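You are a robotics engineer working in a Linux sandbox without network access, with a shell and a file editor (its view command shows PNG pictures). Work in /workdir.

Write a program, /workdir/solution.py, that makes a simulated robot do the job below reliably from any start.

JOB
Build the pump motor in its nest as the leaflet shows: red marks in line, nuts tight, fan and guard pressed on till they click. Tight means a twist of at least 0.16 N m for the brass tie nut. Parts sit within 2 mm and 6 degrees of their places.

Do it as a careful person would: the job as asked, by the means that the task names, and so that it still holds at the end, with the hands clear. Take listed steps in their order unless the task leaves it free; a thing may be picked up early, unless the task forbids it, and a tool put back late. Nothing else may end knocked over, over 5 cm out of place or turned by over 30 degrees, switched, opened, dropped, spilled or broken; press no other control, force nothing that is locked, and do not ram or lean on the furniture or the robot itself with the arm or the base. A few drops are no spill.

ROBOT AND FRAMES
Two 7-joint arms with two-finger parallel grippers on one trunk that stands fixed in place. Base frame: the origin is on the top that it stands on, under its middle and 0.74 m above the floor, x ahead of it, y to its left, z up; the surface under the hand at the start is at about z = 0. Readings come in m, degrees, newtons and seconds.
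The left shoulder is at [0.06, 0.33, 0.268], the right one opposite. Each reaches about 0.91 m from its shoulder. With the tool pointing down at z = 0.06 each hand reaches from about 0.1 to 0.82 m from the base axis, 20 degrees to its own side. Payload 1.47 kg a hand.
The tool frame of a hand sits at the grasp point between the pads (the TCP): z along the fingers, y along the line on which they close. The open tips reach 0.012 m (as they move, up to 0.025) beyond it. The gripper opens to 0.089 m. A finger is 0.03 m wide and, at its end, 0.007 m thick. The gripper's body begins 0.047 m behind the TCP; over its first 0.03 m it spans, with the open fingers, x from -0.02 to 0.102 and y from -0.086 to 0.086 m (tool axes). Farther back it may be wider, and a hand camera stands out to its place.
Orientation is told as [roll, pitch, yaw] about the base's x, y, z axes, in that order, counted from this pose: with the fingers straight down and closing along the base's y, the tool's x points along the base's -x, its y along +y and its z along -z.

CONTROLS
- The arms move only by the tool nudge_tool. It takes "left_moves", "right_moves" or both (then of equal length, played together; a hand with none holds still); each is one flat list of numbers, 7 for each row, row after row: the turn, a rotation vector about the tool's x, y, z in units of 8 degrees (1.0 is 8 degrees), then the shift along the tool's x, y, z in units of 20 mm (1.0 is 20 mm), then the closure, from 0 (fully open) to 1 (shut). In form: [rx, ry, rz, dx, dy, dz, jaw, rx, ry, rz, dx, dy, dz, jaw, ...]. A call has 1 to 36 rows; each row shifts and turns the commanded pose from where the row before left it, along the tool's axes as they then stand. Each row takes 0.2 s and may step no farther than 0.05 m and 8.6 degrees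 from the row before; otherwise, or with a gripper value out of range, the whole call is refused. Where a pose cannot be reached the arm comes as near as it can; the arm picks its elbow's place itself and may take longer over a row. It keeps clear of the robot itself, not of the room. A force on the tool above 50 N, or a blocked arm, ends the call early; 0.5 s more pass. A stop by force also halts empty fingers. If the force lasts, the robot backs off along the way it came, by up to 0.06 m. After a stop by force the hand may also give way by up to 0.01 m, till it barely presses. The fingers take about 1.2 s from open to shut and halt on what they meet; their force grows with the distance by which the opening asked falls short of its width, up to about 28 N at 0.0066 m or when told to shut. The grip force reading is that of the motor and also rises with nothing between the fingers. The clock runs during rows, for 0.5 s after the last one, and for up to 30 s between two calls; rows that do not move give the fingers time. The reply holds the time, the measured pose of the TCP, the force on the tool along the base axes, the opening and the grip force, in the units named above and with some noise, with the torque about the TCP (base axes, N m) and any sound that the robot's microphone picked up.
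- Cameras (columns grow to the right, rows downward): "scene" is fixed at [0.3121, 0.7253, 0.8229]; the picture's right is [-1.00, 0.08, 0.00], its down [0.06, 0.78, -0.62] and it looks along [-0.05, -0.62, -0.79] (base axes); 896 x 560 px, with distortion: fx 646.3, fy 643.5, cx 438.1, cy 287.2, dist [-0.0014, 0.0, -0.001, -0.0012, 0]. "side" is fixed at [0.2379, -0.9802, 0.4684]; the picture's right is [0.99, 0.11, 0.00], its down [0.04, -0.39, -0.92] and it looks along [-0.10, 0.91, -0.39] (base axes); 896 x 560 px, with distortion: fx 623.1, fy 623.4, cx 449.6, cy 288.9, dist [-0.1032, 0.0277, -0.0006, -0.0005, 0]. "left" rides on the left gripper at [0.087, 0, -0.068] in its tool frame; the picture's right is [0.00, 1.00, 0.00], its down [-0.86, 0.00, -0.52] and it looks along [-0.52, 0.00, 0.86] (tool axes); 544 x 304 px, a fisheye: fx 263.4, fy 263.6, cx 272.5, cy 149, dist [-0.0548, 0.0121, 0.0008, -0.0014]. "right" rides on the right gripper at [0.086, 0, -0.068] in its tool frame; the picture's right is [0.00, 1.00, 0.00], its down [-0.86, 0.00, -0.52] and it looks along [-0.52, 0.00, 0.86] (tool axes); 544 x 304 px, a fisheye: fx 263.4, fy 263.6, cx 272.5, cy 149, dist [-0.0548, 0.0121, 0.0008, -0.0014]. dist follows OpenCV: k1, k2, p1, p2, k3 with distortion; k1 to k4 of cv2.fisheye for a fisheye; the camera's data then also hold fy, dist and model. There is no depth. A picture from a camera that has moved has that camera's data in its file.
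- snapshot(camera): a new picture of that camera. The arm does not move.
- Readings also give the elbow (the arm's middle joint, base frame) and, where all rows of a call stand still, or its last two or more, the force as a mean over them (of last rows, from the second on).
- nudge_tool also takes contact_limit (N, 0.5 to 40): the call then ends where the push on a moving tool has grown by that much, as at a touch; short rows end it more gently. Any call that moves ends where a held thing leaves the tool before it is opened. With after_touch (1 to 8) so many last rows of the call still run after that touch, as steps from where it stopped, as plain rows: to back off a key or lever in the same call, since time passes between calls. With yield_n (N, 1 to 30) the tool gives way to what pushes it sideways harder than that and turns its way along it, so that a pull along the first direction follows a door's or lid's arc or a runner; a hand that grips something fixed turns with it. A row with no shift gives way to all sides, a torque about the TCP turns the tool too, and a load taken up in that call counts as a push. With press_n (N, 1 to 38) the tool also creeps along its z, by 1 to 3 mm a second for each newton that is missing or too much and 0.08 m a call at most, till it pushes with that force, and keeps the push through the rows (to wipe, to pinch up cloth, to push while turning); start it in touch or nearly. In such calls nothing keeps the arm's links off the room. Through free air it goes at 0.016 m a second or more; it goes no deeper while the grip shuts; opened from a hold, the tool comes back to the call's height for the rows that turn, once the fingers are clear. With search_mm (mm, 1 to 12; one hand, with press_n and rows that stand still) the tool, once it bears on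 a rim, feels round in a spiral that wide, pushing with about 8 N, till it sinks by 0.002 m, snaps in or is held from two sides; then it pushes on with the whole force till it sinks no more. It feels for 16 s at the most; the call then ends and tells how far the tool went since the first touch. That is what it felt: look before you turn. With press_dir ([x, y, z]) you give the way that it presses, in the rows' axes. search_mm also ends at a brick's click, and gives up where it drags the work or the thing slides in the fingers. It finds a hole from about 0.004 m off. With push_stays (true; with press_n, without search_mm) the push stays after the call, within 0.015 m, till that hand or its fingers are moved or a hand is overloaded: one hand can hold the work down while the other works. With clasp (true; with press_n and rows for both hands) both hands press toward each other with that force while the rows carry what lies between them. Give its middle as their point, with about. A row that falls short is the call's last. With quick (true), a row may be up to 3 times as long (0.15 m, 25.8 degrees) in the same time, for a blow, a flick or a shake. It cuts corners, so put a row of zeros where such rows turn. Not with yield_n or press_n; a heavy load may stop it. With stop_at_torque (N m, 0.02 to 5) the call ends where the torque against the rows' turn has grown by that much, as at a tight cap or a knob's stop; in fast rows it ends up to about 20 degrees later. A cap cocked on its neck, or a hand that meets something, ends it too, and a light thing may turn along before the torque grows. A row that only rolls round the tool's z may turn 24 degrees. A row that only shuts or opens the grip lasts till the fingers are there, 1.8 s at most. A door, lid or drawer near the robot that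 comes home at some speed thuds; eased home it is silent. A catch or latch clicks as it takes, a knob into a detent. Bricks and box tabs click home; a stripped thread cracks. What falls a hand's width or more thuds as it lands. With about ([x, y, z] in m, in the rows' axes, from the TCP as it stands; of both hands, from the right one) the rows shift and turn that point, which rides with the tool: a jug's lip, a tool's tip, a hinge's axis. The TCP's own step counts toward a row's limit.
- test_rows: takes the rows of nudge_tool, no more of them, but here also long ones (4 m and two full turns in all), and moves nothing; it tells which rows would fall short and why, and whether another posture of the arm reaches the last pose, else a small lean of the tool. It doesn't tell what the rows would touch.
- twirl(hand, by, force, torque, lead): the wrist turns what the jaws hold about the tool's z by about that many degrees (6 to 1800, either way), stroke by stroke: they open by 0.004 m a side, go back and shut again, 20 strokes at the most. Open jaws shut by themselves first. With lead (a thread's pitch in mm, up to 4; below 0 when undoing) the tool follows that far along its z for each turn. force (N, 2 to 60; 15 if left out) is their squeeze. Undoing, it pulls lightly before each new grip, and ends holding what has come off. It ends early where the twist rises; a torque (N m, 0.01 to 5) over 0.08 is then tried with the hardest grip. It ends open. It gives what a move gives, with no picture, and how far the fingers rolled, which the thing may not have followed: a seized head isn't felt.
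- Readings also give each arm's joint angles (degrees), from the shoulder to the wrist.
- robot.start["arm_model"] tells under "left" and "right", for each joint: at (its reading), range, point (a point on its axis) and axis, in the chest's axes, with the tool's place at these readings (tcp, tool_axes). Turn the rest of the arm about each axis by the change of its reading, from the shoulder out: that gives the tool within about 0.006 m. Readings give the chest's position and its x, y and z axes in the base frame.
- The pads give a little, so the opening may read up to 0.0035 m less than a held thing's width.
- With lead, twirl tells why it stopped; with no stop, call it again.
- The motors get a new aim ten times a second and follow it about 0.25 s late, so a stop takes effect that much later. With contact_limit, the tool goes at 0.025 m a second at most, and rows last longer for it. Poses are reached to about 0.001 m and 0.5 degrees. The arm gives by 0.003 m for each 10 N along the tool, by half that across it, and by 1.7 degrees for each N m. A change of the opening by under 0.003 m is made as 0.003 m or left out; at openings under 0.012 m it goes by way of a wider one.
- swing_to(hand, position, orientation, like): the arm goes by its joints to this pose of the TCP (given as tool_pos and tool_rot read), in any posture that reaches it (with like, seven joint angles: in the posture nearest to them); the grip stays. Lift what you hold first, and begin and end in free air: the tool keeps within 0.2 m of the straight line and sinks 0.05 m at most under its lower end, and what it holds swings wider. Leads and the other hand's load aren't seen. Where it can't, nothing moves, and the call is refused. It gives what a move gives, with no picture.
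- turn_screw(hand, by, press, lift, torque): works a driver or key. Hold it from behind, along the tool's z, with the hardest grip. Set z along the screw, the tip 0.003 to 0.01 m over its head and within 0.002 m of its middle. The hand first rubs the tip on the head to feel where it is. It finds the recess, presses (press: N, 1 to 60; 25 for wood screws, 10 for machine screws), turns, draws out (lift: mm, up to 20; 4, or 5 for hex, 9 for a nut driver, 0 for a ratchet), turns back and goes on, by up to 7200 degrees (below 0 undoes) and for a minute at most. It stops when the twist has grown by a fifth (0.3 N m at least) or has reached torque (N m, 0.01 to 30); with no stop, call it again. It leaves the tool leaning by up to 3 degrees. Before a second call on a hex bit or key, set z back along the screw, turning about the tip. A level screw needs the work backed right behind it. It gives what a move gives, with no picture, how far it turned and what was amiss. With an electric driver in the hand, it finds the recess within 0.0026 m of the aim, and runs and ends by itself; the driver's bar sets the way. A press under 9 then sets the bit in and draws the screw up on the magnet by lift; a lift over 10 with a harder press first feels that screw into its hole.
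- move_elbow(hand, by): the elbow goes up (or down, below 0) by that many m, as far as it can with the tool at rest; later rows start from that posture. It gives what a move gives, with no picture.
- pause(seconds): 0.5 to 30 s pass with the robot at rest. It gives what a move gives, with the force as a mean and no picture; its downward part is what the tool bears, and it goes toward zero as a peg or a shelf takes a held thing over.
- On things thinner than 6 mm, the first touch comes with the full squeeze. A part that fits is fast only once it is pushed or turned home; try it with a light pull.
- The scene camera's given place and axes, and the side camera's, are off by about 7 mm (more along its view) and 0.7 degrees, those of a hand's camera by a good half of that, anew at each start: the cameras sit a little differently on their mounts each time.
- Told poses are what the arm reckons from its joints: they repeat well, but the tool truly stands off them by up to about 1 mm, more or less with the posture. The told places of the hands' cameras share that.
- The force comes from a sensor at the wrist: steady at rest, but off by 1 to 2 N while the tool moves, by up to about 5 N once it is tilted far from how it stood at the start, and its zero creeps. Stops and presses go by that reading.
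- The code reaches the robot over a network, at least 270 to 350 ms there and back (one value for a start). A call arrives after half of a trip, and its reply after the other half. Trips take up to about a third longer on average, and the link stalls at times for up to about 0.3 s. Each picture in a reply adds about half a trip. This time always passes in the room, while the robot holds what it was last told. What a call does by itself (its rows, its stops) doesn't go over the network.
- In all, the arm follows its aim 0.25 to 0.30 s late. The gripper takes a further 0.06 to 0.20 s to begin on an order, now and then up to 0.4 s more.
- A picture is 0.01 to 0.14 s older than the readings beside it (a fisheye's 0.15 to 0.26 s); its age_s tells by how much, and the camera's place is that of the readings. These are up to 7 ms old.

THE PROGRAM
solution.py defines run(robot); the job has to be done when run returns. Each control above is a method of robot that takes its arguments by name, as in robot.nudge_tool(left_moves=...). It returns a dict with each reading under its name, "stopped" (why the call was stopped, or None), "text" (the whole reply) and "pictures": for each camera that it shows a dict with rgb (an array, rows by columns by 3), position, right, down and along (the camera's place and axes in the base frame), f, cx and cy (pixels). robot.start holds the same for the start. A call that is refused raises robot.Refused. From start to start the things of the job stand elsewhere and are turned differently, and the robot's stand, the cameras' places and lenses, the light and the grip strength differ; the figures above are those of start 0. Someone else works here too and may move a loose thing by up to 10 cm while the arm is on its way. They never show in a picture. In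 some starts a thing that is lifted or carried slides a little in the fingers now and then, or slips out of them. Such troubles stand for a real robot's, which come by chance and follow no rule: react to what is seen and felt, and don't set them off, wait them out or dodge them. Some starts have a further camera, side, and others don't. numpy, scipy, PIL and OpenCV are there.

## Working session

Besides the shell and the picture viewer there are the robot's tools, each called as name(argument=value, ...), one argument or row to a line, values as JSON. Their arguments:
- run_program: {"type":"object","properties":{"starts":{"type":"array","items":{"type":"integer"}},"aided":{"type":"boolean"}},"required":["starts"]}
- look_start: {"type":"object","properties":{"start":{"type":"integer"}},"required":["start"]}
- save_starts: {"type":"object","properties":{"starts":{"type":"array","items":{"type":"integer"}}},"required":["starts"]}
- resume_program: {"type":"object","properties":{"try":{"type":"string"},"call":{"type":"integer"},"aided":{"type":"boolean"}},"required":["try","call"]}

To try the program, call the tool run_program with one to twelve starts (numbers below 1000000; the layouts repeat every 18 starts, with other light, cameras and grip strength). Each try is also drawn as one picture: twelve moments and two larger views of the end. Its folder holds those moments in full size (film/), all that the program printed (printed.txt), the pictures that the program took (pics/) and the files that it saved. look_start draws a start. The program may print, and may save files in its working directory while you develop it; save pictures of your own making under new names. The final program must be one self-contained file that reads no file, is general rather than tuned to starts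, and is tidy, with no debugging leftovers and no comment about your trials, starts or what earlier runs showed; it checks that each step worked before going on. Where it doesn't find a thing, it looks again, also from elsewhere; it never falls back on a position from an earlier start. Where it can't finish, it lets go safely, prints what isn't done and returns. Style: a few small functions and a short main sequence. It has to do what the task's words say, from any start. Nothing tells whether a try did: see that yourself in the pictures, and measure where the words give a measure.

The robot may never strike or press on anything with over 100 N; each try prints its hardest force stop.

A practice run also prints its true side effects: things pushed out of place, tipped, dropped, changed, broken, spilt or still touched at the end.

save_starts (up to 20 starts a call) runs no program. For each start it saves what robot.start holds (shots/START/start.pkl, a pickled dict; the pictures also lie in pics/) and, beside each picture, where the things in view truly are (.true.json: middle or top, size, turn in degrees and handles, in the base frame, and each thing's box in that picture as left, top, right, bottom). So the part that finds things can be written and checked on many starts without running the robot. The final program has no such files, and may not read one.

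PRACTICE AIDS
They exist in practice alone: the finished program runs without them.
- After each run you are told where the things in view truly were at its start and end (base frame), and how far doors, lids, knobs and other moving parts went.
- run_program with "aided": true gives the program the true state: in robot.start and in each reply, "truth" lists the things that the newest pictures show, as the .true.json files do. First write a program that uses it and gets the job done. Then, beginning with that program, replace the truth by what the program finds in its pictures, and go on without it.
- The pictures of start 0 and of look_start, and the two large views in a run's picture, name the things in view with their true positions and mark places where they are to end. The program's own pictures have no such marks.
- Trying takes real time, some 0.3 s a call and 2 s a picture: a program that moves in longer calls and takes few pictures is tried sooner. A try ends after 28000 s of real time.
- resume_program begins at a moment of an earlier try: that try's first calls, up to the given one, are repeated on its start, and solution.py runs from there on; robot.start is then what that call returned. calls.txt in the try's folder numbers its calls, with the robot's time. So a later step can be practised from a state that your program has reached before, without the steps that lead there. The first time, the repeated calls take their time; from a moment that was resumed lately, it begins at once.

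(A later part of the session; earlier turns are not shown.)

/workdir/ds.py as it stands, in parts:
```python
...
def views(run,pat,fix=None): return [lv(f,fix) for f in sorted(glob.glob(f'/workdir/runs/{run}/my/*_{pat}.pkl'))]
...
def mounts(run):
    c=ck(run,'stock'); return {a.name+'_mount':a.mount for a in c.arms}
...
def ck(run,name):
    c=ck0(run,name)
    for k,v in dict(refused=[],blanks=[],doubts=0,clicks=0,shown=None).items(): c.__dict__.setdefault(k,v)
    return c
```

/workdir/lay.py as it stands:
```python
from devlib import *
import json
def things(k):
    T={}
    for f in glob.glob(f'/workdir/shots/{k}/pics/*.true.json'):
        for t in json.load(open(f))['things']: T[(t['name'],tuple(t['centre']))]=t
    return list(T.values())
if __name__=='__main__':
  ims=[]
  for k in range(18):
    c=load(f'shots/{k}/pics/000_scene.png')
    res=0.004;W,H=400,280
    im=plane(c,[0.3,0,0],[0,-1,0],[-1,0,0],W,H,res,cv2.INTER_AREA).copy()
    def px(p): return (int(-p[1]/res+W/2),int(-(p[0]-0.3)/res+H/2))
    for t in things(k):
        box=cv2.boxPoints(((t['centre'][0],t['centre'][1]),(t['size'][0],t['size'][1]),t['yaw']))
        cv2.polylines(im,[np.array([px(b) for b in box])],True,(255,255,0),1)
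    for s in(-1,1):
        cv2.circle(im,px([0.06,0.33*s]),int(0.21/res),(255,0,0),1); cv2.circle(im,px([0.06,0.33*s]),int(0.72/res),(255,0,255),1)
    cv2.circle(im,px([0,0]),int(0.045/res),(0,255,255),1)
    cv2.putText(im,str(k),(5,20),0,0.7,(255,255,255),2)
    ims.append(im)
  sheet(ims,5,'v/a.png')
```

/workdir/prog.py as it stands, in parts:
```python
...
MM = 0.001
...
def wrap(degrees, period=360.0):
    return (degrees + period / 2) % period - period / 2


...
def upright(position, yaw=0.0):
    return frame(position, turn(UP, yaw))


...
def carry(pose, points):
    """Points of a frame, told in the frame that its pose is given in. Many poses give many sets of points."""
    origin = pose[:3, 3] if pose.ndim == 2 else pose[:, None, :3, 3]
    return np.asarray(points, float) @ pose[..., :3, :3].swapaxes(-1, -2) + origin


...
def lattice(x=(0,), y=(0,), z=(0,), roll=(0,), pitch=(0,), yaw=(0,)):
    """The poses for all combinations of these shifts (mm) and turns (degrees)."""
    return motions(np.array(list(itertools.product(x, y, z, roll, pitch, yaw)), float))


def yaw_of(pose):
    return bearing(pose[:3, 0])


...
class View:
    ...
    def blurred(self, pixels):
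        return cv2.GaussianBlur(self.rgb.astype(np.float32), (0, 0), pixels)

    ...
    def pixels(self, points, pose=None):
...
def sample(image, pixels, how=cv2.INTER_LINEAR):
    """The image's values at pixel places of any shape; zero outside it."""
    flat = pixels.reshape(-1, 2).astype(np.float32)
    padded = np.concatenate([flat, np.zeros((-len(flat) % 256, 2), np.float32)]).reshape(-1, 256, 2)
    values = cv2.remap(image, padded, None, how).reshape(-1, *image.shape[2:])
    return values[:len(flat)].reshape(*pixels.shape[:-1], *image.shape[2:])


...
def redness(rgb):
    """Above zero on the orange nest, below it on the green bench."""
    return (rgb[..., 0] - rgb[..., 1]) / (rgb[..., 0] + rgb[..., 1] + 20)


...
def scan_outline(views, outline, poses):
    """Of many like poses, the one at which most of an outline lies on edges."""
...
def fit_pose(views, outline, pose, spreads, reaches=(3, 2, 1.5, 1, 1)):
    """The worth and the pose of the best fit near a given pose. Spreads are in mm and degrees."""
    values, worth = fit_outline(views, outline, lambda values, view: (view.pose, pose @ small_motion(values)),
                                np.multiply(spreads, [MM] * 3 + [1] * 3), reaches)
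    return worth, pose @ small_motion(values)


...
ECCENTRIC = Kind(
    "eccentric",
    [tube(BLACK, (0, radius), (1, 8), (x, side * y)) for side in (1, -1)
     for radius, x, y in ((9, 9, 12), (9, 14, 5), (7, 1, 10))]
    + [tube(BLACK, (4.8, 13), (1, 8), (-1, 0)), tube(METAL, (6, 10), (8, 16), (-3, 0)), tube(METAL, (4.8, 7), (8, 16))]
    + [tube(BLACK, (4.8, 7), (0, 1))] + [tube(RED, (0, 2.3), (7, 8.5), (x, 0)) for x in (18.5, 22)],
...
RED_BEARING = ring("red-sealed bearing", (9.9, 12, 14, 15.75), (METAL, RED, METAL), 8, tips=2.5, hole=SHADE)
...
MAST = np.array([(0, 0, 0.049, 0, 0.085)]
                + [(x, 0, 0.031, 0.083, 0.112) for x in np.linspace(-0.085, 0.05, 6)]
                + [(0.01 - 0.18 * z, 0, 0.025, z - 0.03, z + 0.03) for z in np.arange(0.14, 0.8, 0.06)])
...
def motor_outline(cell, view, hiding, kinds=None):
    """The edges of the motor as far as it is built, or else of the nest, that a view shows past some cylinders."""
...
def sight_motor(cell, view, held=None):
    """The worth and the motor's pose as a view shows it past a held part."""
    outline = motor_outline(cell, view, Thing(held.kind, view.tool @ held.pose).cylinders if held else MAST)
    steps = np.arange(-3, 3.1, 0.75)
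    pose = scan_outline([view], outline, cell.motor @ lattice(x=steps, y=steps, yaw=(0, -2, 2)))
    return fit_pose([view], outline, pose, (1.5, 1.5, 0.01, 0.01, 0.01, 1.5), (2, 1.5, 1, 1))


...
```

View /workdir/v/a.png

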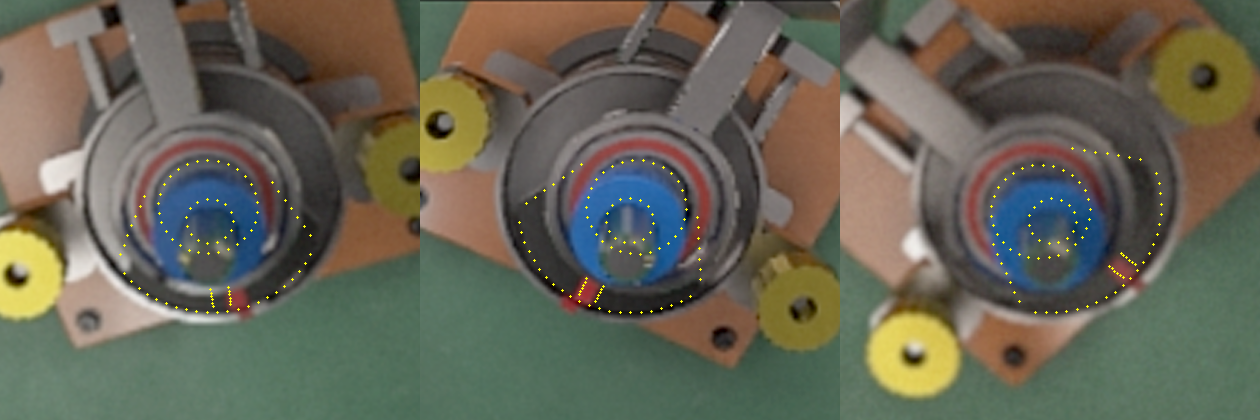

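```bash
cd /workdir && ls && cat src/p8*
```

```text
__pycache__
build.sh
d35.py
dev.py
devfit.py
devlib.py
ds.py
e.py
e1.py
e2.py
e3.py
e4.py
e5.py
ed.py
ev.sh
ex1.py
ex2.py
fake.py
lay.py
lg.sh
mkcal.py
nests.pkl
off.py
pc.py
pics
probe.py
prog.py
resume.json
runs
sh1.py
shots
show.py
smoke.py
solution.py
src
src_old
src_old2
src_old3
src_old4
src_old5
src_old6
src_old7
src_old8
src_old9
st1.py
st2.py
st3.py
st4.py
st5.py
start0
t1.py
t10.py
t11.py
t12.py
t13.py
t14.py
t15.py
t16.py
t17.py
t18.py
t19.py
t2.py
t20.py
t21.py
t22.py
t3.py
t4.py
t5.py
t6.py
t7.py
t8.py
t9.py
t_avg.py
t_cal.py
t_dims.py
t_hint.py
t_lay.py
t_nest.py
t_rod.py
t_set.py
t_show.py
t_show2.py
t_sz.py
t_top.py
tfall.py
tseat.py
v
wrap.py
xl.py

# ---------------------------------------------------------------- handling parts

NUT_TORQUE, LEAST_TORQUE = 0.24, 0.165
PITCH = 1 * MM
NUT_RUN = 1800          # degrees that stop a nut short of its ear; drawn down on one side alone, the crankcase would cock
FOLDED_ELBOW = 177      # degrees beyond which the robot can't twirl
PLATE_WIDTH = 0.043     # of the eccentric
PRESSED_ON = {FAN: 0.014, GUARD: 0}     # the parts that click, and the opening with which the fingertips fit on their hubs


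def enter(cell, way):
    """Brings a hand to the first pose of a way, if it can follow all of it."""
    arm, poses = way.arm, [*way.poses, way.goal]
    if not (cell.make_way(arm, way.joints) and arm.may_follow(way.joints, poses)
            and cell.travel(arm, way.gate, way.joints) and arm.can_follow(poses, 0.03)):
        return False
    arm.descend(poses[:1])
    return True


def push_out(cell, thing):
    """Slides a part out of a tight corner; it then has to be looked for. Tells whether there was a way."""
    for way in itertools.islice(pushings(cell, thing), 20):
        way.arm.open_to(0)
        if enter(cell, way):
            cell.lose(thing)
            way.arm.descend([*way.poses[1:], way.goal])
            return True
    return False


def reach_over(cell, wanted):
    """Brings an open hand high over a part, or else over a neighbour that may be in the way. Returns that and its taking."""
    if only_by_corners(cell, wanted) and push_out(cell, wanted):
        raise Mishap(f"the {wanted.kind.name} had to be pushed into the open")
    for thing in sorted(cell.things, key=lambda thing: apart(thing.centre, wanted.centre)):
        for taking in itertools.islice(takings(cell, thing), 150 * (apart(thing.centre, wanted.centre) < 0.13)):
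            if abs(taking.way.arm.asked_gap - approach_gap(taking.thing.kind)) > MM:
                taking.way.arm.open_to(approach_gap(taking.thing.kind))
            if enter(cell, taking.way):
                return thing, taking
    if not push_out(cell, wanted):
        cell.lose(wanted)
    raise Mishap(f"no hand could grip the {wanted.kind.name} where it was")


def take(cell, wanted):
    """Grips a part, or a neighbour that is in its way, and lifts it."""
    thing, taking = reach_over(cell, wanted)
    arm, kind, planned, bend = taking.way.arm, taking.thing.kind, taking.way.goal, taking.way.poses[-1]
    cell.spoilt.append((arm, planned))
    views = [cell.screen(arm.look(), thing)]
    thing = confirm(cell, thing, judge(views, replace(thing, pose=taking.thing.pose)))
    arm.descend([bend])
    views.append(cell.screen(arm.look(), thing))
    thing = confirm(cell, thing, measure(views if judge(views[1:], thing)[0] > 0.6 else views[1:], thing))
    pose = (fit_part(views[1:], thing, 2, 0.2, 0.05)[1] if thing.plain else thing).pose @ taking.grasp
    change = max(norm(pose[:3, 3] - planned[:3, 3]) / (8 * MM), np.abs(pose - planned).max() / 0.15)
    if change > min(1 + cell.doubts / 4, 2) or thing.plain != taking.thing.plain:
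        cell.doubts += 1
        raise Mishap(f"the {kind.name} lies otherwise than it seemed")
    back = bend[:3, 3] - planned[:3, 3]
    arm.way = [point + pose[:3, 3] - planned[:3, 3] for point in [bend[:3, 3], *arm.way]]
    if not arm.move(shifted(pose, back * 0.01 / norm(back)), 5 * MM, contact_limit=5)["stopped"]:
        arm.move(pose, 2.5 * MM, contact_limit=5)
    if arm.off(pose) > 3 * MM:
        raise Mishap(f"the fingers didn't get round the {kind.name}")
    arm.grip()
    if not -4 * MM < arm.gap - kind.width * MM < 3 * MM:
        cell.lose(thing)
        cell.blanks.append(thing.centre)
        arm.open_to(approach_gap(kind))
        raise Mishap(f"the fingers didn't close on the {kind.name}")
    held = inv(arm.pose) @ pose @ inv(taking.grasp)
    held[1, 3] = inv(taking.grasp)[1, 3]
    cell.things.remove(thing)
    cell.spoilt.pop()
    arm.held, arm.source = Thing(thing.kind, held), replace(taking.way, goal=arm.pose)
    arm.withdraw()
    return taking


def set_aside(cell, arm):
    """Sets the held part down on a bare spot, or else where it came from."""
    for way, thing in itertools.islice(puttings(cell, arm), 30):
        arm.withdraw()
        if enter(cell, way):
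            cell.screen(arm.look())
            if cell.crowding(thing.balls) == 0:
                break
    else:
        way, thing = arm.source, Thing(arm.held.kind, arm.source.goal @ arm.held.pose)
        arm.withdraw()
        if not enter(cell, way):
            raise Trouble(f"there is no spot for the {thing.kind.name}")
    arm.descend([way.poses[-1], shifted(way.goal, 0.014 * UP)])
    for _ in range(2):
        if arm.pose[2, 3] > way.goal[2, 3] + 2.5 * MM:
            arm.move(shifted(way.goal, -5 * MM * UP), 0.8 * MM, contact_limit=3)
    arm.open_to(arm.gap + thing.kind.play * MM)
    if thing.plain:
        cell.things.append(thing.levelled)
    else:
        cell.lost.append(thing)
    arm.withdraw()


def line_up(cell, ways):
    """Brings a hand over the motor, which it measures. Returns the arm and its pose at the goal."""
    way = next((way for way in itertools.islice(ways, 12) if enter(cell, way)), None)
    if way is None:
        raise Mishap("the hand can't get over the motor")
    arm, place, views = way.arm, inv(cell.motor) @ way.goal, [way.arm.look()]
    arm.descend(way.poses[1:])
    views.append(arm.look())
    worths, (first, second) = zip(*(sight_motor(cell, view, arm.held) for view in views))
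    if max(worths) < 0.18:
        raise Trouble("the motor doesn't show in its nest")
    cell.motor = upright((first + second)[:3, 3] * [0.5, 0.5, 0], yaw_of(first + second))
    return arm, cell.motor @ place


def reach_in(cell, step, grasps, gap):
    """Lowers an open hand round a part that is home, with one of some grasps. Returns the arm."""
    ways = (way for arm in sorted(cell.arms, key=lambda arm: arm.parked) for grasp in grasps
            for way in itertools.islice(fittings(cell, step, arm, Thing(step.kind, inv(grasp))), 3))
    arm, pose = line_up(cell, ways)
    arm.open_to(gap)
    arm.descend([frame([*pose[:2, 3], arm.pose[2, 3]], pose[:3, :3]), shifted(pose, 0.012 * UP)])
    if arm.move(pose, 2 * MM, rest=2, contact_limit=4)["stopped"] and arm.off(pose) > 2.5 * MM:
        raise Mishap(f"the fingers can't get round the {step.kind.name}")
    return arm


def step_back(cell, arm):
    """Takes the empty hand off the motor, and a picture of it on the way."""
    arm.withdraw(but=1)
    cell.shown = arm.look()
    arm.withdraw()


def thread_catches(arm, free):
    """Turns the held nut a little where it bears. Tells whether it then stays under a light pull, beyond a free force."""
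    arm.move(arm.pose @ upright([0, 0, 0], 30), press_n=7)
    arm.rise(9 * MM, MM, rest=3)
    pull = free - arm.read("wrist_force")[2]
    arm.rise(-6 * MM, MM, rest=3)
    return pull > 2.5


def insert(arm, step, home):
    """Lowers the held part to its seat, feeling for the way in where it catches."""
    def at(height):
        return shifted(home, (height - step.place[2]) * MM * UP)

    def short():
        return (arm.pose[2, 3] - home[2, 3]) / MM - step.drop

    free, deepest = arm.read("wrist_force")[2], step.place[2] + step.drop - 4
    slack = 5 if step.kind in PRESSED_ON else 2.5
    arm.way.insert(0, np.r_[home[:2, 3], arm.pose[2, 3]])
    for height, row in ((step.entry + 6, 5), (step.entry + 4, 2), (step.entry - 6, 1), (deepest, 1.2)):
        if height >= deepest and arm.move(at(height), row * MM, rest=2, contact_limit=4)["stopped"]:
            break
    if short() > slack:
        arm.nudge(arm.still(3), press_n=8, search_mm=3)
        arm.way[0][:2] = arm.pose[:2, 3]
    if short() > slack and not (step.kind is NUT and thread_catches(arm, free)):
        raise Mishap(f"the {step.kind.name} stuck short of its seat")


def grip_again(arm, thing, goal):
    """Follows a part that has slipped down to where the hand was going. Tells whether the hand holds it again."""
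    held, width = Thing(thing.kind, inv(arm.pose) @ thing.pose), thing.kind.width * MM
    arm.way.insert(0, arm.pose[:3, 3])
    arm.move(goal, 2 * MM, contact_limit=4)
    arm.grip()
    if arm.off(goal) < 3 * MM and abs(arm.gap - width) < 4 * MM:
        arm.held = held
    else:
        arm.open_to(width + 0.006)
    return arm.held is not None


def fell_home(cell, arm, step):
    """Tells whether a part that has slipped fell into its seat. One that needs more work is gripped again."""
    thing, seat = cell.lost[-1], (cell.motor @ step.seat)[:3, 3]
    if apart(thing.position, seat) > 6 * MM:
        return False
    if step.kind in (NUT, *PRESSED_ON):
        return grip_again(arm, thing, shifted(arm.pose, seat + step.drop * MM * UP - thing.position))
    step_back(cell, arm)
    return thing.position[2] < (step.entry - 3) * MM or presence(cell, cell.shown, step) > step.shows


def stroke_nut(arm, start, degrees):
    """Turns a nut in short strokes about a pose of the hand. Tells whether it became tight."""
    for count in range(round(degrees / 120)):
        arm.open_to(NUT.width * MM + 0.008)
        arm.move(start @ upright([0, 0, count * PITCH / 3], -60))
        arm.grip()
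        if arm.gap < NUT.width * MM - 0.004:
            return False
        reply = arm.move(start @ upright([0, 0, (count + 1) * PITCH / 3], 60), stop_at_torque=LEAST_TORQUE + 0.01)
        if reply["stopped"]:
            return "the torque grew" in reply["text"]
    return False


def screw_on(cell, arm, degrees, **options):
    """Turns the nut between the fingers, by short strokes where the arm has no room to twirl. Tells whether it became tight."""
    start, loose = arm.pose, [arm.load] if arm.held else []
    arm.held, text = None, "no room" * bool(arm.joints[3] > FOLDED_ELBOW)
    while degrees > 30 and not text:
        reply = cell.call("twirl", hand=arm.name, by=degrees, force=15, lead=PITCH / MM, **options)
        degrees, text = degrees - max(abs(reply["fingers rolled"]), 100), reply["text"].partition("stopped")[2]
    reached = re.search(r"at about ([\d.]+) N m", text)
    if "no room" in text:
        tight = stroke_nut(arm, start, degrees)
    else:
        tight = float(reached[1]) > LEAST_TORQUE if reached else "rose to the torque" in text
    empty = arm.gap < NUT.width * MM - 0.004
    arm.open_to(NUT.width * MM + 0.01)
    if empty:
        cell.lost += loose
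        raise Mishap("the nut is not on its stud")
    return tight


def tighten(cell, step):
    """Tightens a nut that has been run down. Tells whether it is tight."""
    arm = reach_in(cell, step, [grasp_of(NUT, tool_pose([0, 0, 0], 0)[:3, :3], [])], approach_gap(NUT))
    tight = screw_on(cell, arm, 900, torque=NUT_TORQUE)
    arm.withdraw()
    return tight


def align_marks(cell, step):
    """Turns the eccentric by the corners of its plate till the red marks are in line. Tells whether they are."""
    for bound in (2.5, 2.5, 3, 4):
        angle = mark_angle(cell, cell.shown)
        if abs(angle) < bound:
            return True
        spin = float(np.clip(angle, -12, 12))
        grasps = [upright([0, 0, 0], spin) @ backed(tool_pose([0.018, 0, 0.004], heading), tip_reach(PLATE_WIDTH))
                  for heading in (0, 180)]
        arm = reach_in(cell, step, grasps, PLATE_WIDTH + 0.0055)
        arm.open_to(PLATE_WIDTH - 0.003)
        arm.move(cell.motor @ upright([0, 0, 0], -spin) @ inv(cell.motor) @ arm.pose, rest=2)
        arm.open_to(PLATE_WIDTH + 0.0055)
        step_back(cell, arm)
    return False


def press_on(cell, arm, clicks):
    """Presses the held part on till it has clicked: in the grip, or else with the fingertips on its top."""
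    kind, top = arm.held.kind, arm.load.position[2] + arm.held.kind.height
    if cell.clicks == clicks:
        arm.rise(-0.016, 0.5 * MM, contact_limit=27)
    for force in (32, 40):
        if cell.clicks == clicks:
            arm.open_to(max(arm.gap, kind.width * MM + 0.006) if arm.held else arm.asked_gap)
            arm.rise(top + 0.012 + tip_reach(PRESSED_ON[kind]) - arm.pose[2, 3], 0.01)
            arm.open_to(PRESSED_ON[kind])
            arm.rise(-0.008, 0.002, contact_limit=4)
            arm.rise(-0.015 - force * 0.3 * MM, 0.8 * MM, contact_limit=force)
    if cell.clicks == clicks:
        raise Trouble(f"the {kind.name} doesn't click")


def fit(cell, step):
    """Brings a part home. Tells whether it could be taken for that."""
    taking = take(cell, whereabouts(cell, step.kind))
    if taking.rank != DIRECT or taking.thing.kind is not step.kind:
        return False
    arm, clicks = taking.way.arm, cell.clicks
    try:
        insert(arm, step, line_up(cell, fittings(cell, step, arm, arm.held))[1])
    except Mishap:
        if arm.held or not fell_home(cell, arm, step):
            raise
        cell.lost.pop()
    if step.kind is NUT:
        screw_on(cell, arm, NUT_RUN)
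    elif step.kind in PRESSED_ON:
        press_on(cell, arm, clicks)
    if arm.held:
        arm.open_to(step.kind.width * MM + 0.006)
    step_back(cell, arm)
    if not (seated(cell, cell.shown, step) or seated(cell, arm.look(), step)):
        raise Trouble(f"the {step.kind.name} doesn't sit right")
    cell.built.append(Thing(step.kind, cell.motor @ step.seat))
    return True


def lay_flat(cell, step):
    """Takes up a part that leans on something else. Tells whether it lies flat."""
    thing = whereabouts(cell, step.kind)
    return thing.aslant < 12 or not take(cell, thing)


def clear_nest(cell, step):
    """Takes up a part that the motor would keep the hands from by the time of its step. Tells whether there is none."""
    whereabouts(cell, step.kind)
    later = copy.copy(cell)
    later.built = [Thing(each.kind, cell.motor @ each.seat) for each in STEPS[:STEPS.index(step)]]
    later.things = [thing for thing in cell.things if any(thing.kind is each.kind for each in STEPS[len(later.built):])]
    near = [thing for thing in cell.things if thing.kind is step.kind and apart(thing.centre, cell.nest[:3, 3]) < BY_THE_NEST]
    return not any(take(cell, thing) for thing in near if not any(takings(later, thing, DIRECT)))


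def free_hands(cell):
    """Brings the hands up and sets down what they hold."""
    for arm in cell.arms:
        arm.withdraw()
        if arm.held:
            set_aside(cell, arm)


def persist(cell, action, step):
    """Repeats an action till it has worked."""
    cell.refused, cell.doubts = [], 0
    for _ in range(20):
        try:
            free_hands(cell)
            if action(cell, step):
                return
        except (Mishap, cell.robot.Refused) as mishap:
            print(f"Trying again at {cell.reading['clock']:.0f} s: {mishap}.")
    raise Trouble(f"the {step.kind.name} can't be handled")


def take_stock(cell, survey):
    """Finds every part, the bulky ones first. Moves those that lean on something or stand too near the nest."""
    survey += filter(None, (cell.look_at(spot, 0.145) for spot in carry(cell.nest, SURVEY)))
    for step in map(cell.step_of, BULKY_FIRST):
        thing = locate(cell, step.kind, survey)
        persist(cell, lay_flat, step)
        for view in survey:
            view.hide(thing.cylinders, 5 * MM)
        if thing not in cell.things:
            survey += filter(None, [cell.look_at(thing.centre)])
    for step in STEPS[1:]:
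        persist(cell, clear_nest, step)


def assemble(cell, step):
    """Does a step of the leaflet. The nuts are tightened once both are on; what goes on the eccentric may turn it."""
    persist(cell, fit, step)
    if step is NUT_STEPS[-1]:
        for each in NUT_STEPS:
            persist(cell, tighten, each)
    if step.kind in (ECCENTRIC, RED_BEARING, ROD, COLLAR):
        persist(cell, align_marks, ECCENTRIC_STEP)


def clear_hands(cell):
    """Sets down what is still held and parks the arms."""
    for _ in range(2):
        try:
            free_hands(cell)
            for arm in cell.arms if cell.motor is not None else ():
                arm.parked = arm.parked or any(cell.travel(arm, *spot) for spot in cell.parkings(arm))
            return
        except (Mishap, Trouble, cell.robot.Refused) as trouble:
            print(f"The hands are not clear: {trouble}.")


def run(robot):
    cell = Cell(robot)
    try:
        find_nest(cell)
        take_stock(cell, calibrate_cameras(cell))
        for step in STEPS:
            assemble(cell, step)
        print("The pump motor is built.")
    except (Trouble, Mishap, robot.Refused) as trouble:
        print(f"Stopped: {trouble}. Not fitted: {', '.join(step.kind.name for step in STEPS[len(cell.built):])}.")
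    clear_hands(cell)
```

```bash
cd /workdir && cat src/p6* && cat t21.py
```

```text
# ---------------------------------------------------------------- finding and measuring parts

SURVEY = [(x * (-1) ** row - 0.03, y, 0) for row, y in enumerate(np.linspace(0.5, -0.5, 6)) for x in (0.13, -0.13)]
BULKY_FIRST = (CRANKCASE, SHIELD, GUARD, STATOR, ROTOR, ROD, ECCENTRIC, SPACER, NUT, NUT, FAN, COLLAR,
               BEARING, BEARING, RED_BEARING)
ONE_VIEW = {ROTOR: 0.72, CRANKCASE: 0.85}      # how much a single view counts for the parts that other things resemble
SEARCH = [(x, y, 0) for x in (-0.28, -0.06, 0.16) for y in np.linspace(-0.66, 0.66, 7)]


def fit_part(views, thing, aside, up, rock):
    """The worth and the place of a part's outline, within so many mm aside and up, and degrees of tilt."""
    outline = thing.kind.outline if thing.outline is None else thing.outline
    worth, pose = fit_pose(views, outline, thing.pose, (aside, aside, up, rock, rock, 3 if thing.kind.period else 0.01))
    return worth, Thing(thing.kind, pose)


def judge(views, thing, free=False):
    """How sure it is that a part is about there (1 is sure enough), and its exact place. If free, it may rise and tilt."""
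    alike, thing = refine(views, thing, (2.5, 2.5, 2 * free, 7 * free, 7 * free, 6), 6 if free else 4)
    if thing.outline is None:
        return alike / 0.5 * thing.possible, thing
    period = thing.kind.period or 1
    spreads, spins = (2, 3, 5) if free else (2, 0.2, 0.05), lattice(yaw=wrap(np.arange(0, period, 3), period))
    pose = scan_outline(views, thing.outline, fit_part(views, thing, *spreads)[1].pose @ spins)
    worth, thing = fit_part(views, Thing(thing.kind, pose), *spreads)
    return np.sqrt(max(alike, 0) * worth) / 0.48 * thing.possible, thing


def measure(views, thing):
    """As judge; the part keeps its height and tilt, and the way up, unless the views clearly show others."""
    if thing.kind.underside is not None:
        flipped = judge(views, thing.flipped)
        thing = flipped[1] if flipped[0] > max(judge(views, thing)[0], 1) else thing
    free = judge(views, thing, free=True)
    kept = judge(views, free[1].levelled if free[1].plain else thing)
    return free if not free[1].plain and free[0] > max(kept[0] + 0.15, 0.9) else kept


def surest(finds):
    return max(finds, key=lambda find: find[0], default=(0, None))


def inspect(cell, kind, spot, rests):
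    """Looks for a part round a spot; from two more sides where it doesn't plainly stand there. Returns as judge."""
    views = [cell.look_at(spot * [1, 1, 0])]
    if views[0] is None:
        return 0, None
    search = [(views[0], spot, 0.13)]
    sure, thing = surest(judge(views, thing) for _, thing in recognise(views, kind, [kind.rest], search)[:3])
    best = sure * ONE_VIEW.get(kind, 1), thing
    if best[0] >= 1:
        return best
    on_nest = [shifted(rest, NEST_TOP * UP) for rest in rests if apart(spot, cell.nest[:3, 3]) < 0.12]
    found = recognise(views, kind, rests + on_nest, search)
    if not found or found[0][0] < 0.3:
        return best
    spot, heading = found[0][1].centre, yaw_of(views[0].tool)
    for toward in (heading + 60, heading - 60):
        places = [(aside, toward + more, 0) for aside in (0.1, 0.15) for more in (0, 45, -45)]
        views += filter(None, [cell.look_at(spot, places=places, arms=[views[0].arm])])
    there = [thing for _, thing in found if apart(thing.centre, spot) < 0.025]
    return surest([best] + [measure(views, thing) for thing in there[:4]])


def perches(cell, kind, rest):
    """The poses in which a part may lie on top of the motor."""
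    solids = np.concatenate([thing.cylinders for thing in cell.built])
    spots = grid(cell.motor[:3, 3], 0.056, (3 if kind.period else 1.6) * MM).reshape(-1, 3)
    over = (norm(spots[:, None, :2] - solids[:, :2], axis=-1) < solids[:, 2] + 3 * MM) & (solids[:, 2] > 8 * MM)
    spots[:, 2] = np.max(over * solids[:, 4], 1)
    return np.array([upright(spot, yaw) @ rest for spot in spots[spots[:, 2] > 0] for yaw in range(0, kind.period or 1, 18)])


def search_motor(cell, views, kind):
    """Looks in some screened views for a part that lies on top of the motor. Returns as judge."""
    for view in views:
        view.reveal(np.concatenate([thing.balls[:, :3] + rise * UP for thing in cell.built for rise in (0, kind.height)]))
    finds = []
    for rest in kind.any_way[:1] + kind.any_way[-1:] * (kind.underside is not None):
        poses = perches(cell, kind, rest)
        for view in views:
            looks = aspect(kind, poses[0], poses[0][:3, 3] + (view.eye[2] - poses[0][2, 3]) * UP)
            scores = np.concatenate([likeness(view, some, *looks) for some in np.array_split(poses, 1 + len(poses) // 500)])
            for _ in range(3):
                finds.append(measure(views, Thing(kind, poses[scores.argmax()])))
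                scores[norm(poses[:, :3, 3] - poses[scores.argmax(), :3, 3], axis=1) < 8 * MM] = -1
    twins = [thing.position for thing in cell.built if thing.kind is kind]
    return surest((sure, thing) for sure, thing in finds if all(norm(thing.position - twin) > 0.02 for twin in twins))


def inspect_motor(cell, kind):
    """Looks at the motor's top from two sides for a part. Returns as judge."""
    sides = [itertools.product((0.04, 0.07), yaw_of(cell.motor) + side + np.array([0, 40, -40]), (0, 0.04)) for side in (0, 180)]
    views = list(filter(None, (cell.look_at(cell.motor[:3, 3] + 0.1 * UP, 0.03, list(places)) for places in sides)))
    return search_motor(cell, views, kind)


def hints(views, kind, rests, count):
    """So many spots, well apart, at which the views hint at a part."""
    spots = []
    for alike, thing in recognise(views, kind, rests, [(view, view.eye, 0.55 * view.eye[2]) for view in views]):
        spots += [thing.centre] * bool(alike > 0.2 and all(apart(thing.centre, spot) > 0.04 for spot in spots))
    return spots[:count]


def leads(cell, kind, last, survey):
    """Spots at which to look for a part, and how it may lie: where it was last, where a survey hints at it, then all over."""
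    if last:
        yield last.centre, kind.any_way
    for rests in ([kind.rest], kind.standing):
        yield from ((spot, kind.standing) for spot in hints(survey, kind, rests, 3))
    for area in sorted(carry(cell.nest, SEARCH), key=lambda area: apart(area, last.centre if last else cell.nest[:3, 3])):
        views = list(filter(None, [cell.look_at(area, 0.1)]))
        yield from ((spot, kind.any_way) for spot in hints(views, kind, kind.any_way, 2))


def findings(cell, kind, last, survey):
    """What one look after another makes of a part. One that was lost near the motor may have fallen on it."""
    visited = []
    for spot, rests in leads(cell, kind, last, survey):
        if all(apart(spot, each) > 0.04 or len(rests) > tried for each, tried in visited):
            visited.append((spot, len(rests)))
            yield inspect(cell, kind, spot, rests)
            if len(visited) == 1 and last and cell.built and apart(last.centre, cell.motor[:3, 3]) < 0.15:
                yield inspect_motor(cell, kind)


def locate(cell, kind, survey=()):
    """Finds a part that is not yet known. The longer nothing better turns up, the less sure a find has to be."""
    last, finds = next((thing for thing in cell.lost if thing.kind is kind), None), []
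    for looks, (sure, thing) in enumerate(findings(cell, kind, last, survey), 1):
        if sure > 0.7:
            finds.append((sure * 0.75 ** sum(apart(thing.centre, each) < 0.025 for each in cell.blanks), thing))
        if surest(finds)[0] >= np.clip(1.12 - 0.04 * looks, 0.75, 1):
            break
    if not finds:
        raise Trouble(f"the {kind.name} can't be found")
    cell.lost = [thing for thing in cell.lost if thing is not last]
    cell.things.append(surest(finds)[1])
    return cell.things[-1]


def whereabouts(cell, kind):
    """The part of a kind that was handled last; it is looked for if it is lost."""
    if any(thing.kind is kind for thing in cell.lost):
        return locate(cell, kind)
    return [thing for thing in cell.things if thing.kind is kind][-1]


def confirm(cell, thing, finding):
    """Updates a part's place from a finding, or counts the part as lost."""
    if finding[0] < max(0.6 - 0.07 * cell.doubts, 0.35):
        cell.lose(thing)
        cell.doubts += 1
        raise Mishap(f"the {thing.kind.name} is not where it was")
    cell.things.remove(thing)
    cell.things.append(finding[1])
    return finding[1]


def in_sight(view, outline, pose, cylinders):
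    """The part of an outline that no cylinder hides."""
    return outline[visible(carry(pose, outline[:, :3]), view.eye, cylinders)]


def motor_outline(cell, view, hiding, kinds=None):
    """The edges of the motor as far as it is built, or else of the nest, that a view shows past some cylinders."""
    if not cell.built:
        return placed(in_sight(view, NEST, cell.nest, hiding), inv(cell.motor) @ cell.nest)
    shown = []
    for index, (thing, step) in enumerate(zip(cell.built, STEPS)):
        covers = np.concatenate([hiding] + [thing.cylinders for thing in cell.built[index + 1:]])
        if kinds is None or thing.kind in kinds:
            shown.append(placed(in_sight(view, thing.kind.outline, cell.motor @ step.seat, covers), step.seat))
    return np.concatenate(shown)


def sight_motor(cell, view, held=None):
    """The worth and the motor's pose as a view shows it past a held part."""
    outline = motor_outline(cell, view, Thing(held.kind, view.tool @ held.pose).cylinders if held else MAST)
    steps = np.arange(-3, 3.1, 0.75)
    pose = scan_outline([view], outline, cell.motor @ lattice(x=steps, y=steps, yaw=(0, -2, 2)))
    return fit_pose([view], outline, pose, (1.5, 1.5, 0.01, 0.01, 0.01, 1.5), (2, 1.5, 1, 1))


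def seated(cell, view, step):
    """Whether a view shows a part at its seat rather than well above it. The part may hide much of the motor."""
    def sits_at(seat):
        nearby = seat @ lattice(x=(0, -0.6, 0.6), y=(0, -0.6, 0.6), z=range(-1, 12))
        worth, thing = fit_part([view], Thing(step.kind, scan_outline([view], step.kind.outline, nearby)), 0.5, 1, 0.05)
        return worth > 0.15 and thing.position[2] - seat[2, 3] < 7 * MM

    return sits_at(sight_motor(cell, view)[1] @ step.seat) or sits_at(cell.motor @ step.seat)


def presence(cell, view, step):
    """How plainly a view shows a part at its seat, by its colours and its edges."""
    things = [Thing(step.kind, motor @ step.seat) for motor in (sight_motor(cell, view)[1], cell.motor)]
    view.hide(cell.obstacles(cell.built))
    view.reveal(np.concatenate([thing.balls[:, :3] for thing in cell.built + things]))
    return np.sqrt(max(0, *(refine([view], thing, (0.7, 0.7, 0.3, 0, 0, 2), 2)[0] * fit_part([view], thing, 0.7, 0.5, 0.05)[0]
                            for thing in things)))


def mark_angle(cell, view):
    """By how many degrees a view shows the eccentric's red mark turned out of line."""
    motor, outline = sight_motor(cell, view)[1], motor_outline(cell, view, MAST, (ECCENTRIC, RED_BEARING))
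    poses = motor @ lattice(yaw=range(360))
    red = sample(redness(view.blurred(1)), view.pixels(carry(poses, MM * np.array([(21, 0, 88.3), (22.5, 0, 88.3)]))))
    middle = ndimage.gaussian_filter1d(red.sum(1), 5, mode="wrap").argmax()
    steps = np.arange(-2.5, 2.6, 0.5)
    pose = scan_outline([view], outline, poses[middle] @ lattice(x=steps, y=steps, yaw=range(-8, 9, 2)))
    pose = fit_pose([view], outline, pose, (1, 1, 0.01, 0.01, 0.01, 3), (1.5, 1, 1))[1]
    return yaw_of(inv(motor + cell.nest @ upright([0, 0, 0], -90)) @ pose)


def find_nest(cell):
    """Finds the nest and, behind it, the leaflet; where they don't show, the hands look round from higher up."""
    views = [View(picture) for picture in cell.robot.start["pictures"].values()]
    for heading in (0, 50, -50, None):
        score, nest = spot_nest(views)
        if score > 0.05:
            turned = [nest @ upright([0, 0, 0], degrees) for degrees in (0, 90, -90) if abs(yaw_of(nest) + degrees) < 75]
            score, cell.leaflet, cell.nest = surest((*fit_leaflet(views, each), each) for each in turned)
            if score > 0.25 * len(views):
                return
        if heading is None:
            raise Trouble("the nest and the leaflet can't be found")
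        for arm in cell.arms:
            arm.move(tool_pose([0.3, 0.2 * arm.side, 0.4], yaw_of(arm.pose) + heading, 10))
        views = [arm.look() for arm in cell.arms] + [View(cell.robot.snapshot(camera="scene")["pictures"]["scene"])]


def calibrate_cameras(cell):
    """Learns from views of the nest how each hand's camera truly sits, and where the nest is. Returns some of the views."""
    for arm in cell.arms:
        middle, views = cell.nest[:3, 3], []
        for twist, higher, aside in ((-135, 0, 0), (-45, 0, 0), (0, 0.09, 0), (0, 0, 0.11), (45, 0, 0), (135, 0, 0)):
            heading = bearing(middle - arm.shoulder) + twist
            places = list(itertools.product((aside, aside + 0.06), heading + np.arange(0, 360, 90), (0, 0.05)))
            views += filter(None, [cell.look_at(middle, higher, places, [arm], [heading + more for more in (0, -20, 20)])])
        if len(views) < 2:
            raise Trouble(f"the {arm.name} hand can't look at the nest")
        arm.mount, cell.nest, worth = calibrate(views, cell.nest)
        if worth < 0.2:
            raise Trouble(f"the {arm.name} camera doesn't show the nest clearly")
    cell.motor = cell.nest @ upright([0, 0, 0], -90)
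    for view in views:
        view.pose = view.tool @ view.arm.mount
    return views[:2] + views[4:5]
from ds import *
from PIL import Image
ims=[]
for k in (176,164,169):
    run='031_start%d'%k; M=mounts(run); cell=ck(run,'s13'); v=views(run,'seatcolla',M)[-1]; a=mark_angle(cell,v); w,m=sight_motor(cell,v); print(k,round(a,1),round(w,2),((inv(cell.motor)@m)[:2,3]*1e3).round(1),round(yaw_of(inv(cell.motor)@m),1))
    ims.append(draw(v,[Thing(ECCENTRIC,m@upright([0,0,0.08],a))],half=0.045,n=420))
Image.fromarray(np.hstack(ims)).save('v/a.png')
```

```bash
cd /workdir && cat ds.py | head -70 && ls runs | tail -50 | tr '\n' ' '
```

```text
from prog import *
import pickle,glob
from types import SimpleNamespace
from devlib import sheet
from lay import things
np.set_printoptions(precision=4,suppress=True,linewidth=200)
def lv(f,fix=None):
    d=pickle.load(open(f,'rb')); h=d['camera']; r=d['read']
    if h in('left','right'):
        tool=frame(r[h+'_tool_pos'],Rotation.from_euler('xyz',r[h+'_tool_rot'],degrees=True).as_matrix()@TOLD_ZERO)
        v=View(d['picture'],SimpleNamespace(mount=fix[h+'_mount'] if fix and h+'_mount' in fix else inv(tool)@told_place(d['picture'])@(np.eye(4) if fix is None else fix[h]),pose=tool,gap=r[h+'_finger_gap'],name=h))
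    else: v=View(d['picture'])
    v.hand=h; v.tag=d['tag']; v.truth=d['truth']; v.file=f
    return v
def views(run,pat,fix=None): return [lv(f,fix) for f in sorted(glob.glob(f'/workdir/runs/{run}/my/*_{pat}.pkl'))]
def gam(im,g=0.7): return (255*(np.clip(im,0,255)/255)**g).astype(np.uint8)
def patch(v,P,half,n=240):
    a=np.array(P)-v.eye; a/=np.linalg.norm(a); r=v.pose[:3,0]-a*(a@v.pose[:3,0]); r/=np.linalg.norm(r); d=np.cross(a,r)
    s=np.linspace(-half,half,n); pts=np.array(P)+s[None,:,None]*r+s[:,None,None]*d
    return gam(sample(v.rgb,v.pixels(pts),cv2.INTER_CUBIC))
NAMES={'end shield':SHIELD,'black-sealed bearing':BEARING,'small stator':STATOR,'small rotor':ROTOR,'brass spacer':SPACER,'flanged crankcase':CRANKCASE,'weighted eccentric':ECCENTRIC,'red-sealed bearing':RED_BEARING,'piston rod':ROD,'blue collar':COLLAR,'brass tie nut':NUT,'white fan':FAN,'four-legged guard':GUARD}
def true_pose(t):
    k=NAMES[t['name']]; P=upright([*t['centre'][:2],t['foot_top_z'][0]],t['yaw'])
    if k is ROD: return upright([*t['centre'][:2],0],t['yaw'])@frame([0.0195,0,0.0033],turn([0,1,0],9.6))
    P=P@upright([{CRANKCASE:.009,ECCENTRIC:-.004}.get(k,0),0,0])
    return P if k.period else upright(P[:3,3])
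RUNS=['010_start%d'%k for k in (18,20,22,25,29,31,32,33,34)]
def cal(run): return pickle.load(open(f'/workdir/runs/{run}/cal.pkl','rb'))
def parts(k,N): return [t for t in things(k%18) if t['name'] in NAMES and apart(t['centre'],N[:3,3])<0.75]

def ck0(run,name):
    import wrap
    return wrap.U(open(f'/workdir/runs/{run}/my/ck_{name}.pkl','rb')).load()[1]
def mounts(run):
    c=ck(run,'stock'); return {a.name+'_mount':a.mount for a in c.arms}
def draw(v,things,S=3,half=0.06,n=360,centre=None):
    """a patch round the first thing with the things' outlines"""
    c=v.pixels(things[0].centre if centre is None else centre); r=half*v.picture['f']/norm(v.eye-things[0].centre); k=n/(2*r)
    M=np.array([[k,0,n/2-k*c[0]],[0,k,n/2-k*c[1]]]); im=gam(cv2.warpAffine(v.rgb,M,(n,n),flags=cv2.INTER_CUBIC))
    for t,col in zip(things,[(255,255,0),(255,0,255),(0,255,255)]):
        for p in v.pixels(carry(t.pose,t.kind.outline[:,:3])): cv2.circle(im,np.round(M@[*p,1]).astype(int),1,col,-1)
    return im
def ck(run,name):
    c=ck0(run,name)
    for k,v in dict(refused=[],blanks=[],doubts=0,clicks=0,shown=None).items(): c.__dict__.setdefault(k,v)
    return c
024_start137 024_start138 024_start140 024_start141 024_start142 025_start140 026_start140 027_start144 027_start145 027_start146 027_start148 027_start149 027_start150 027_start151 027_start152 027_start153 027_start157 027_start158 027_start161 028_start153 029_start153 030_start153 031_start164 031_start166 031_start167 031_start169 031_start171 031_start172 031_start173 031_start174 031_start175 031_start176 031_start177 031_start178 032_start179 032_start180 033_start180 034_start180 035_start181 035_start182 035_start183 035_start184 035_start185 035_start186 035_start187 035_start188 035_start189 035_start190 035_start191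 035_start192 
```

```bash
cd /workdir && cat > t23.py <<'E'
from ds import *
import sys
def ma(cell, view, rng, st):
    motor, outline = sight_motor(cell, view)[1], motor_outline(cell, view, MAST, (ECCENTRIC, RED_BEARING))
    poses = motor @ lattice(yaw=range(360))
    red = sample(redness(view.blurred(1)), view.pixels(carry(poses, MM * np.array([(21, 0, 88.3), (22.5, 0, 88.3)]))))
    middle = ndimage.gaussian_filter1d(red.sum(1), 5, mode="wrap").argmax()
    out=[yaw_of(inv(motor + cell.nest @ upright([0, 0, 0], -90)) @ poses[middle])]
    for r,s in zip(rng,st):
        steps = np.arange(-s, s+.1, 0.5)
        pose = scan_outline([view], outline, poses[middle] @ lattice(x=steps, y=steps, yaw=range(-r, r+1, 2)))
        w,pose = fit_pose([view], outline, pose, (1, 1, 0.01, 0.01, 0.01, 3), (1.5, 1, 1))
        out.append(yaw_of(inv(motor + cell.nest @ upright([0, 0, 0], -90)) @ pose))
    return np.round(out,1)
for k in (164,166,167,169,171,172,173,174,175,176,177,178):
    run='031_start%d'%k
    try: M=mounts(run)
    except Exception as e: continue
    for tag,c in (('seatrod','s12'),('seatcolla','s13')):
        try: cell=ck(run,c); v=views(run,tag,M)[-1]
        except Exception as e: continue
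        t={x['name']:x for x in v.truth}
        try: tr=wrap(t['weighted eccentric']['yaw']-yaw_of(cell.motor),180)
        except Exception: tr=None
        print(k,tag,tr if tr is None else round(tr,1),ma(cell,v,(8,4,2,4),(2.5,2.5,2.5,1)))
E
OMP_NUM_THREADS=1 python t23.py
```

```text
164 seatrod -0.3 [0.  0.1 0.1 0.1 0.1]
164 seatcolla 1.8 [0.  3.3 3.3 3.3 1.5]
166 seatrod -0.9 [-1.9 -1.1 -1.1 -1.1 -1.1]
166 seatcolla -2.0 [-0.9 -1.3 -1.3 -1.3 -1.3]
167 seatrod 0.1 [-0.2 -0.8 -0.8 -0.8 -0.8]
167 seatcolla 1.0 [-1.2 -1.3 -1.3 -1.3 -1.3]
169 seatrod 4.0 [5.8 0.3 0.7 1.1 4.3]
169 seatcolla 6.9 [3.2 6.  6.  5.6 6. ]
171 seatrod 1.6 [ 0.  -0.8 -0.8 -0.8 -0.8]
171 seatcolla 1.2 [ 0.2 -0.1 -0.1 -0.1 -0.1]
173 seatrod 1.2 [-0.1 -0.5 -0.5 -0.5 -0.5]
173 seatcolla 0.8 [-1.  -1.2 -1.2 -1.2 -1.2]
175 seatrod 1.3 [-0.8 -0.8 -0.8 -0.8 -0.8]
175 seatcolla 0.9 [-0.8 -0.1 -0.1 -0.1 -0.1]
176 seatrod 0.5 [-0.3 -1.3 -1.3 -1.3 -1.3]
176 seatcolla 0.7 [-0.3 -8.8  3.2  0.6  0.6]
177 seatrod 4.0 [1.6 1.9 1.9 1.9 1.9]
177 seatcolla 4.0 [4.5 2.8 2.8 2.8 2.8]
178 seatrod 0.2 [-1.8 -1.6 -1.6 -1.6 -1.6]
178 seatcolla 0.0 [-0.9 -1.6 -1.6 -1.6 -1.6]
```

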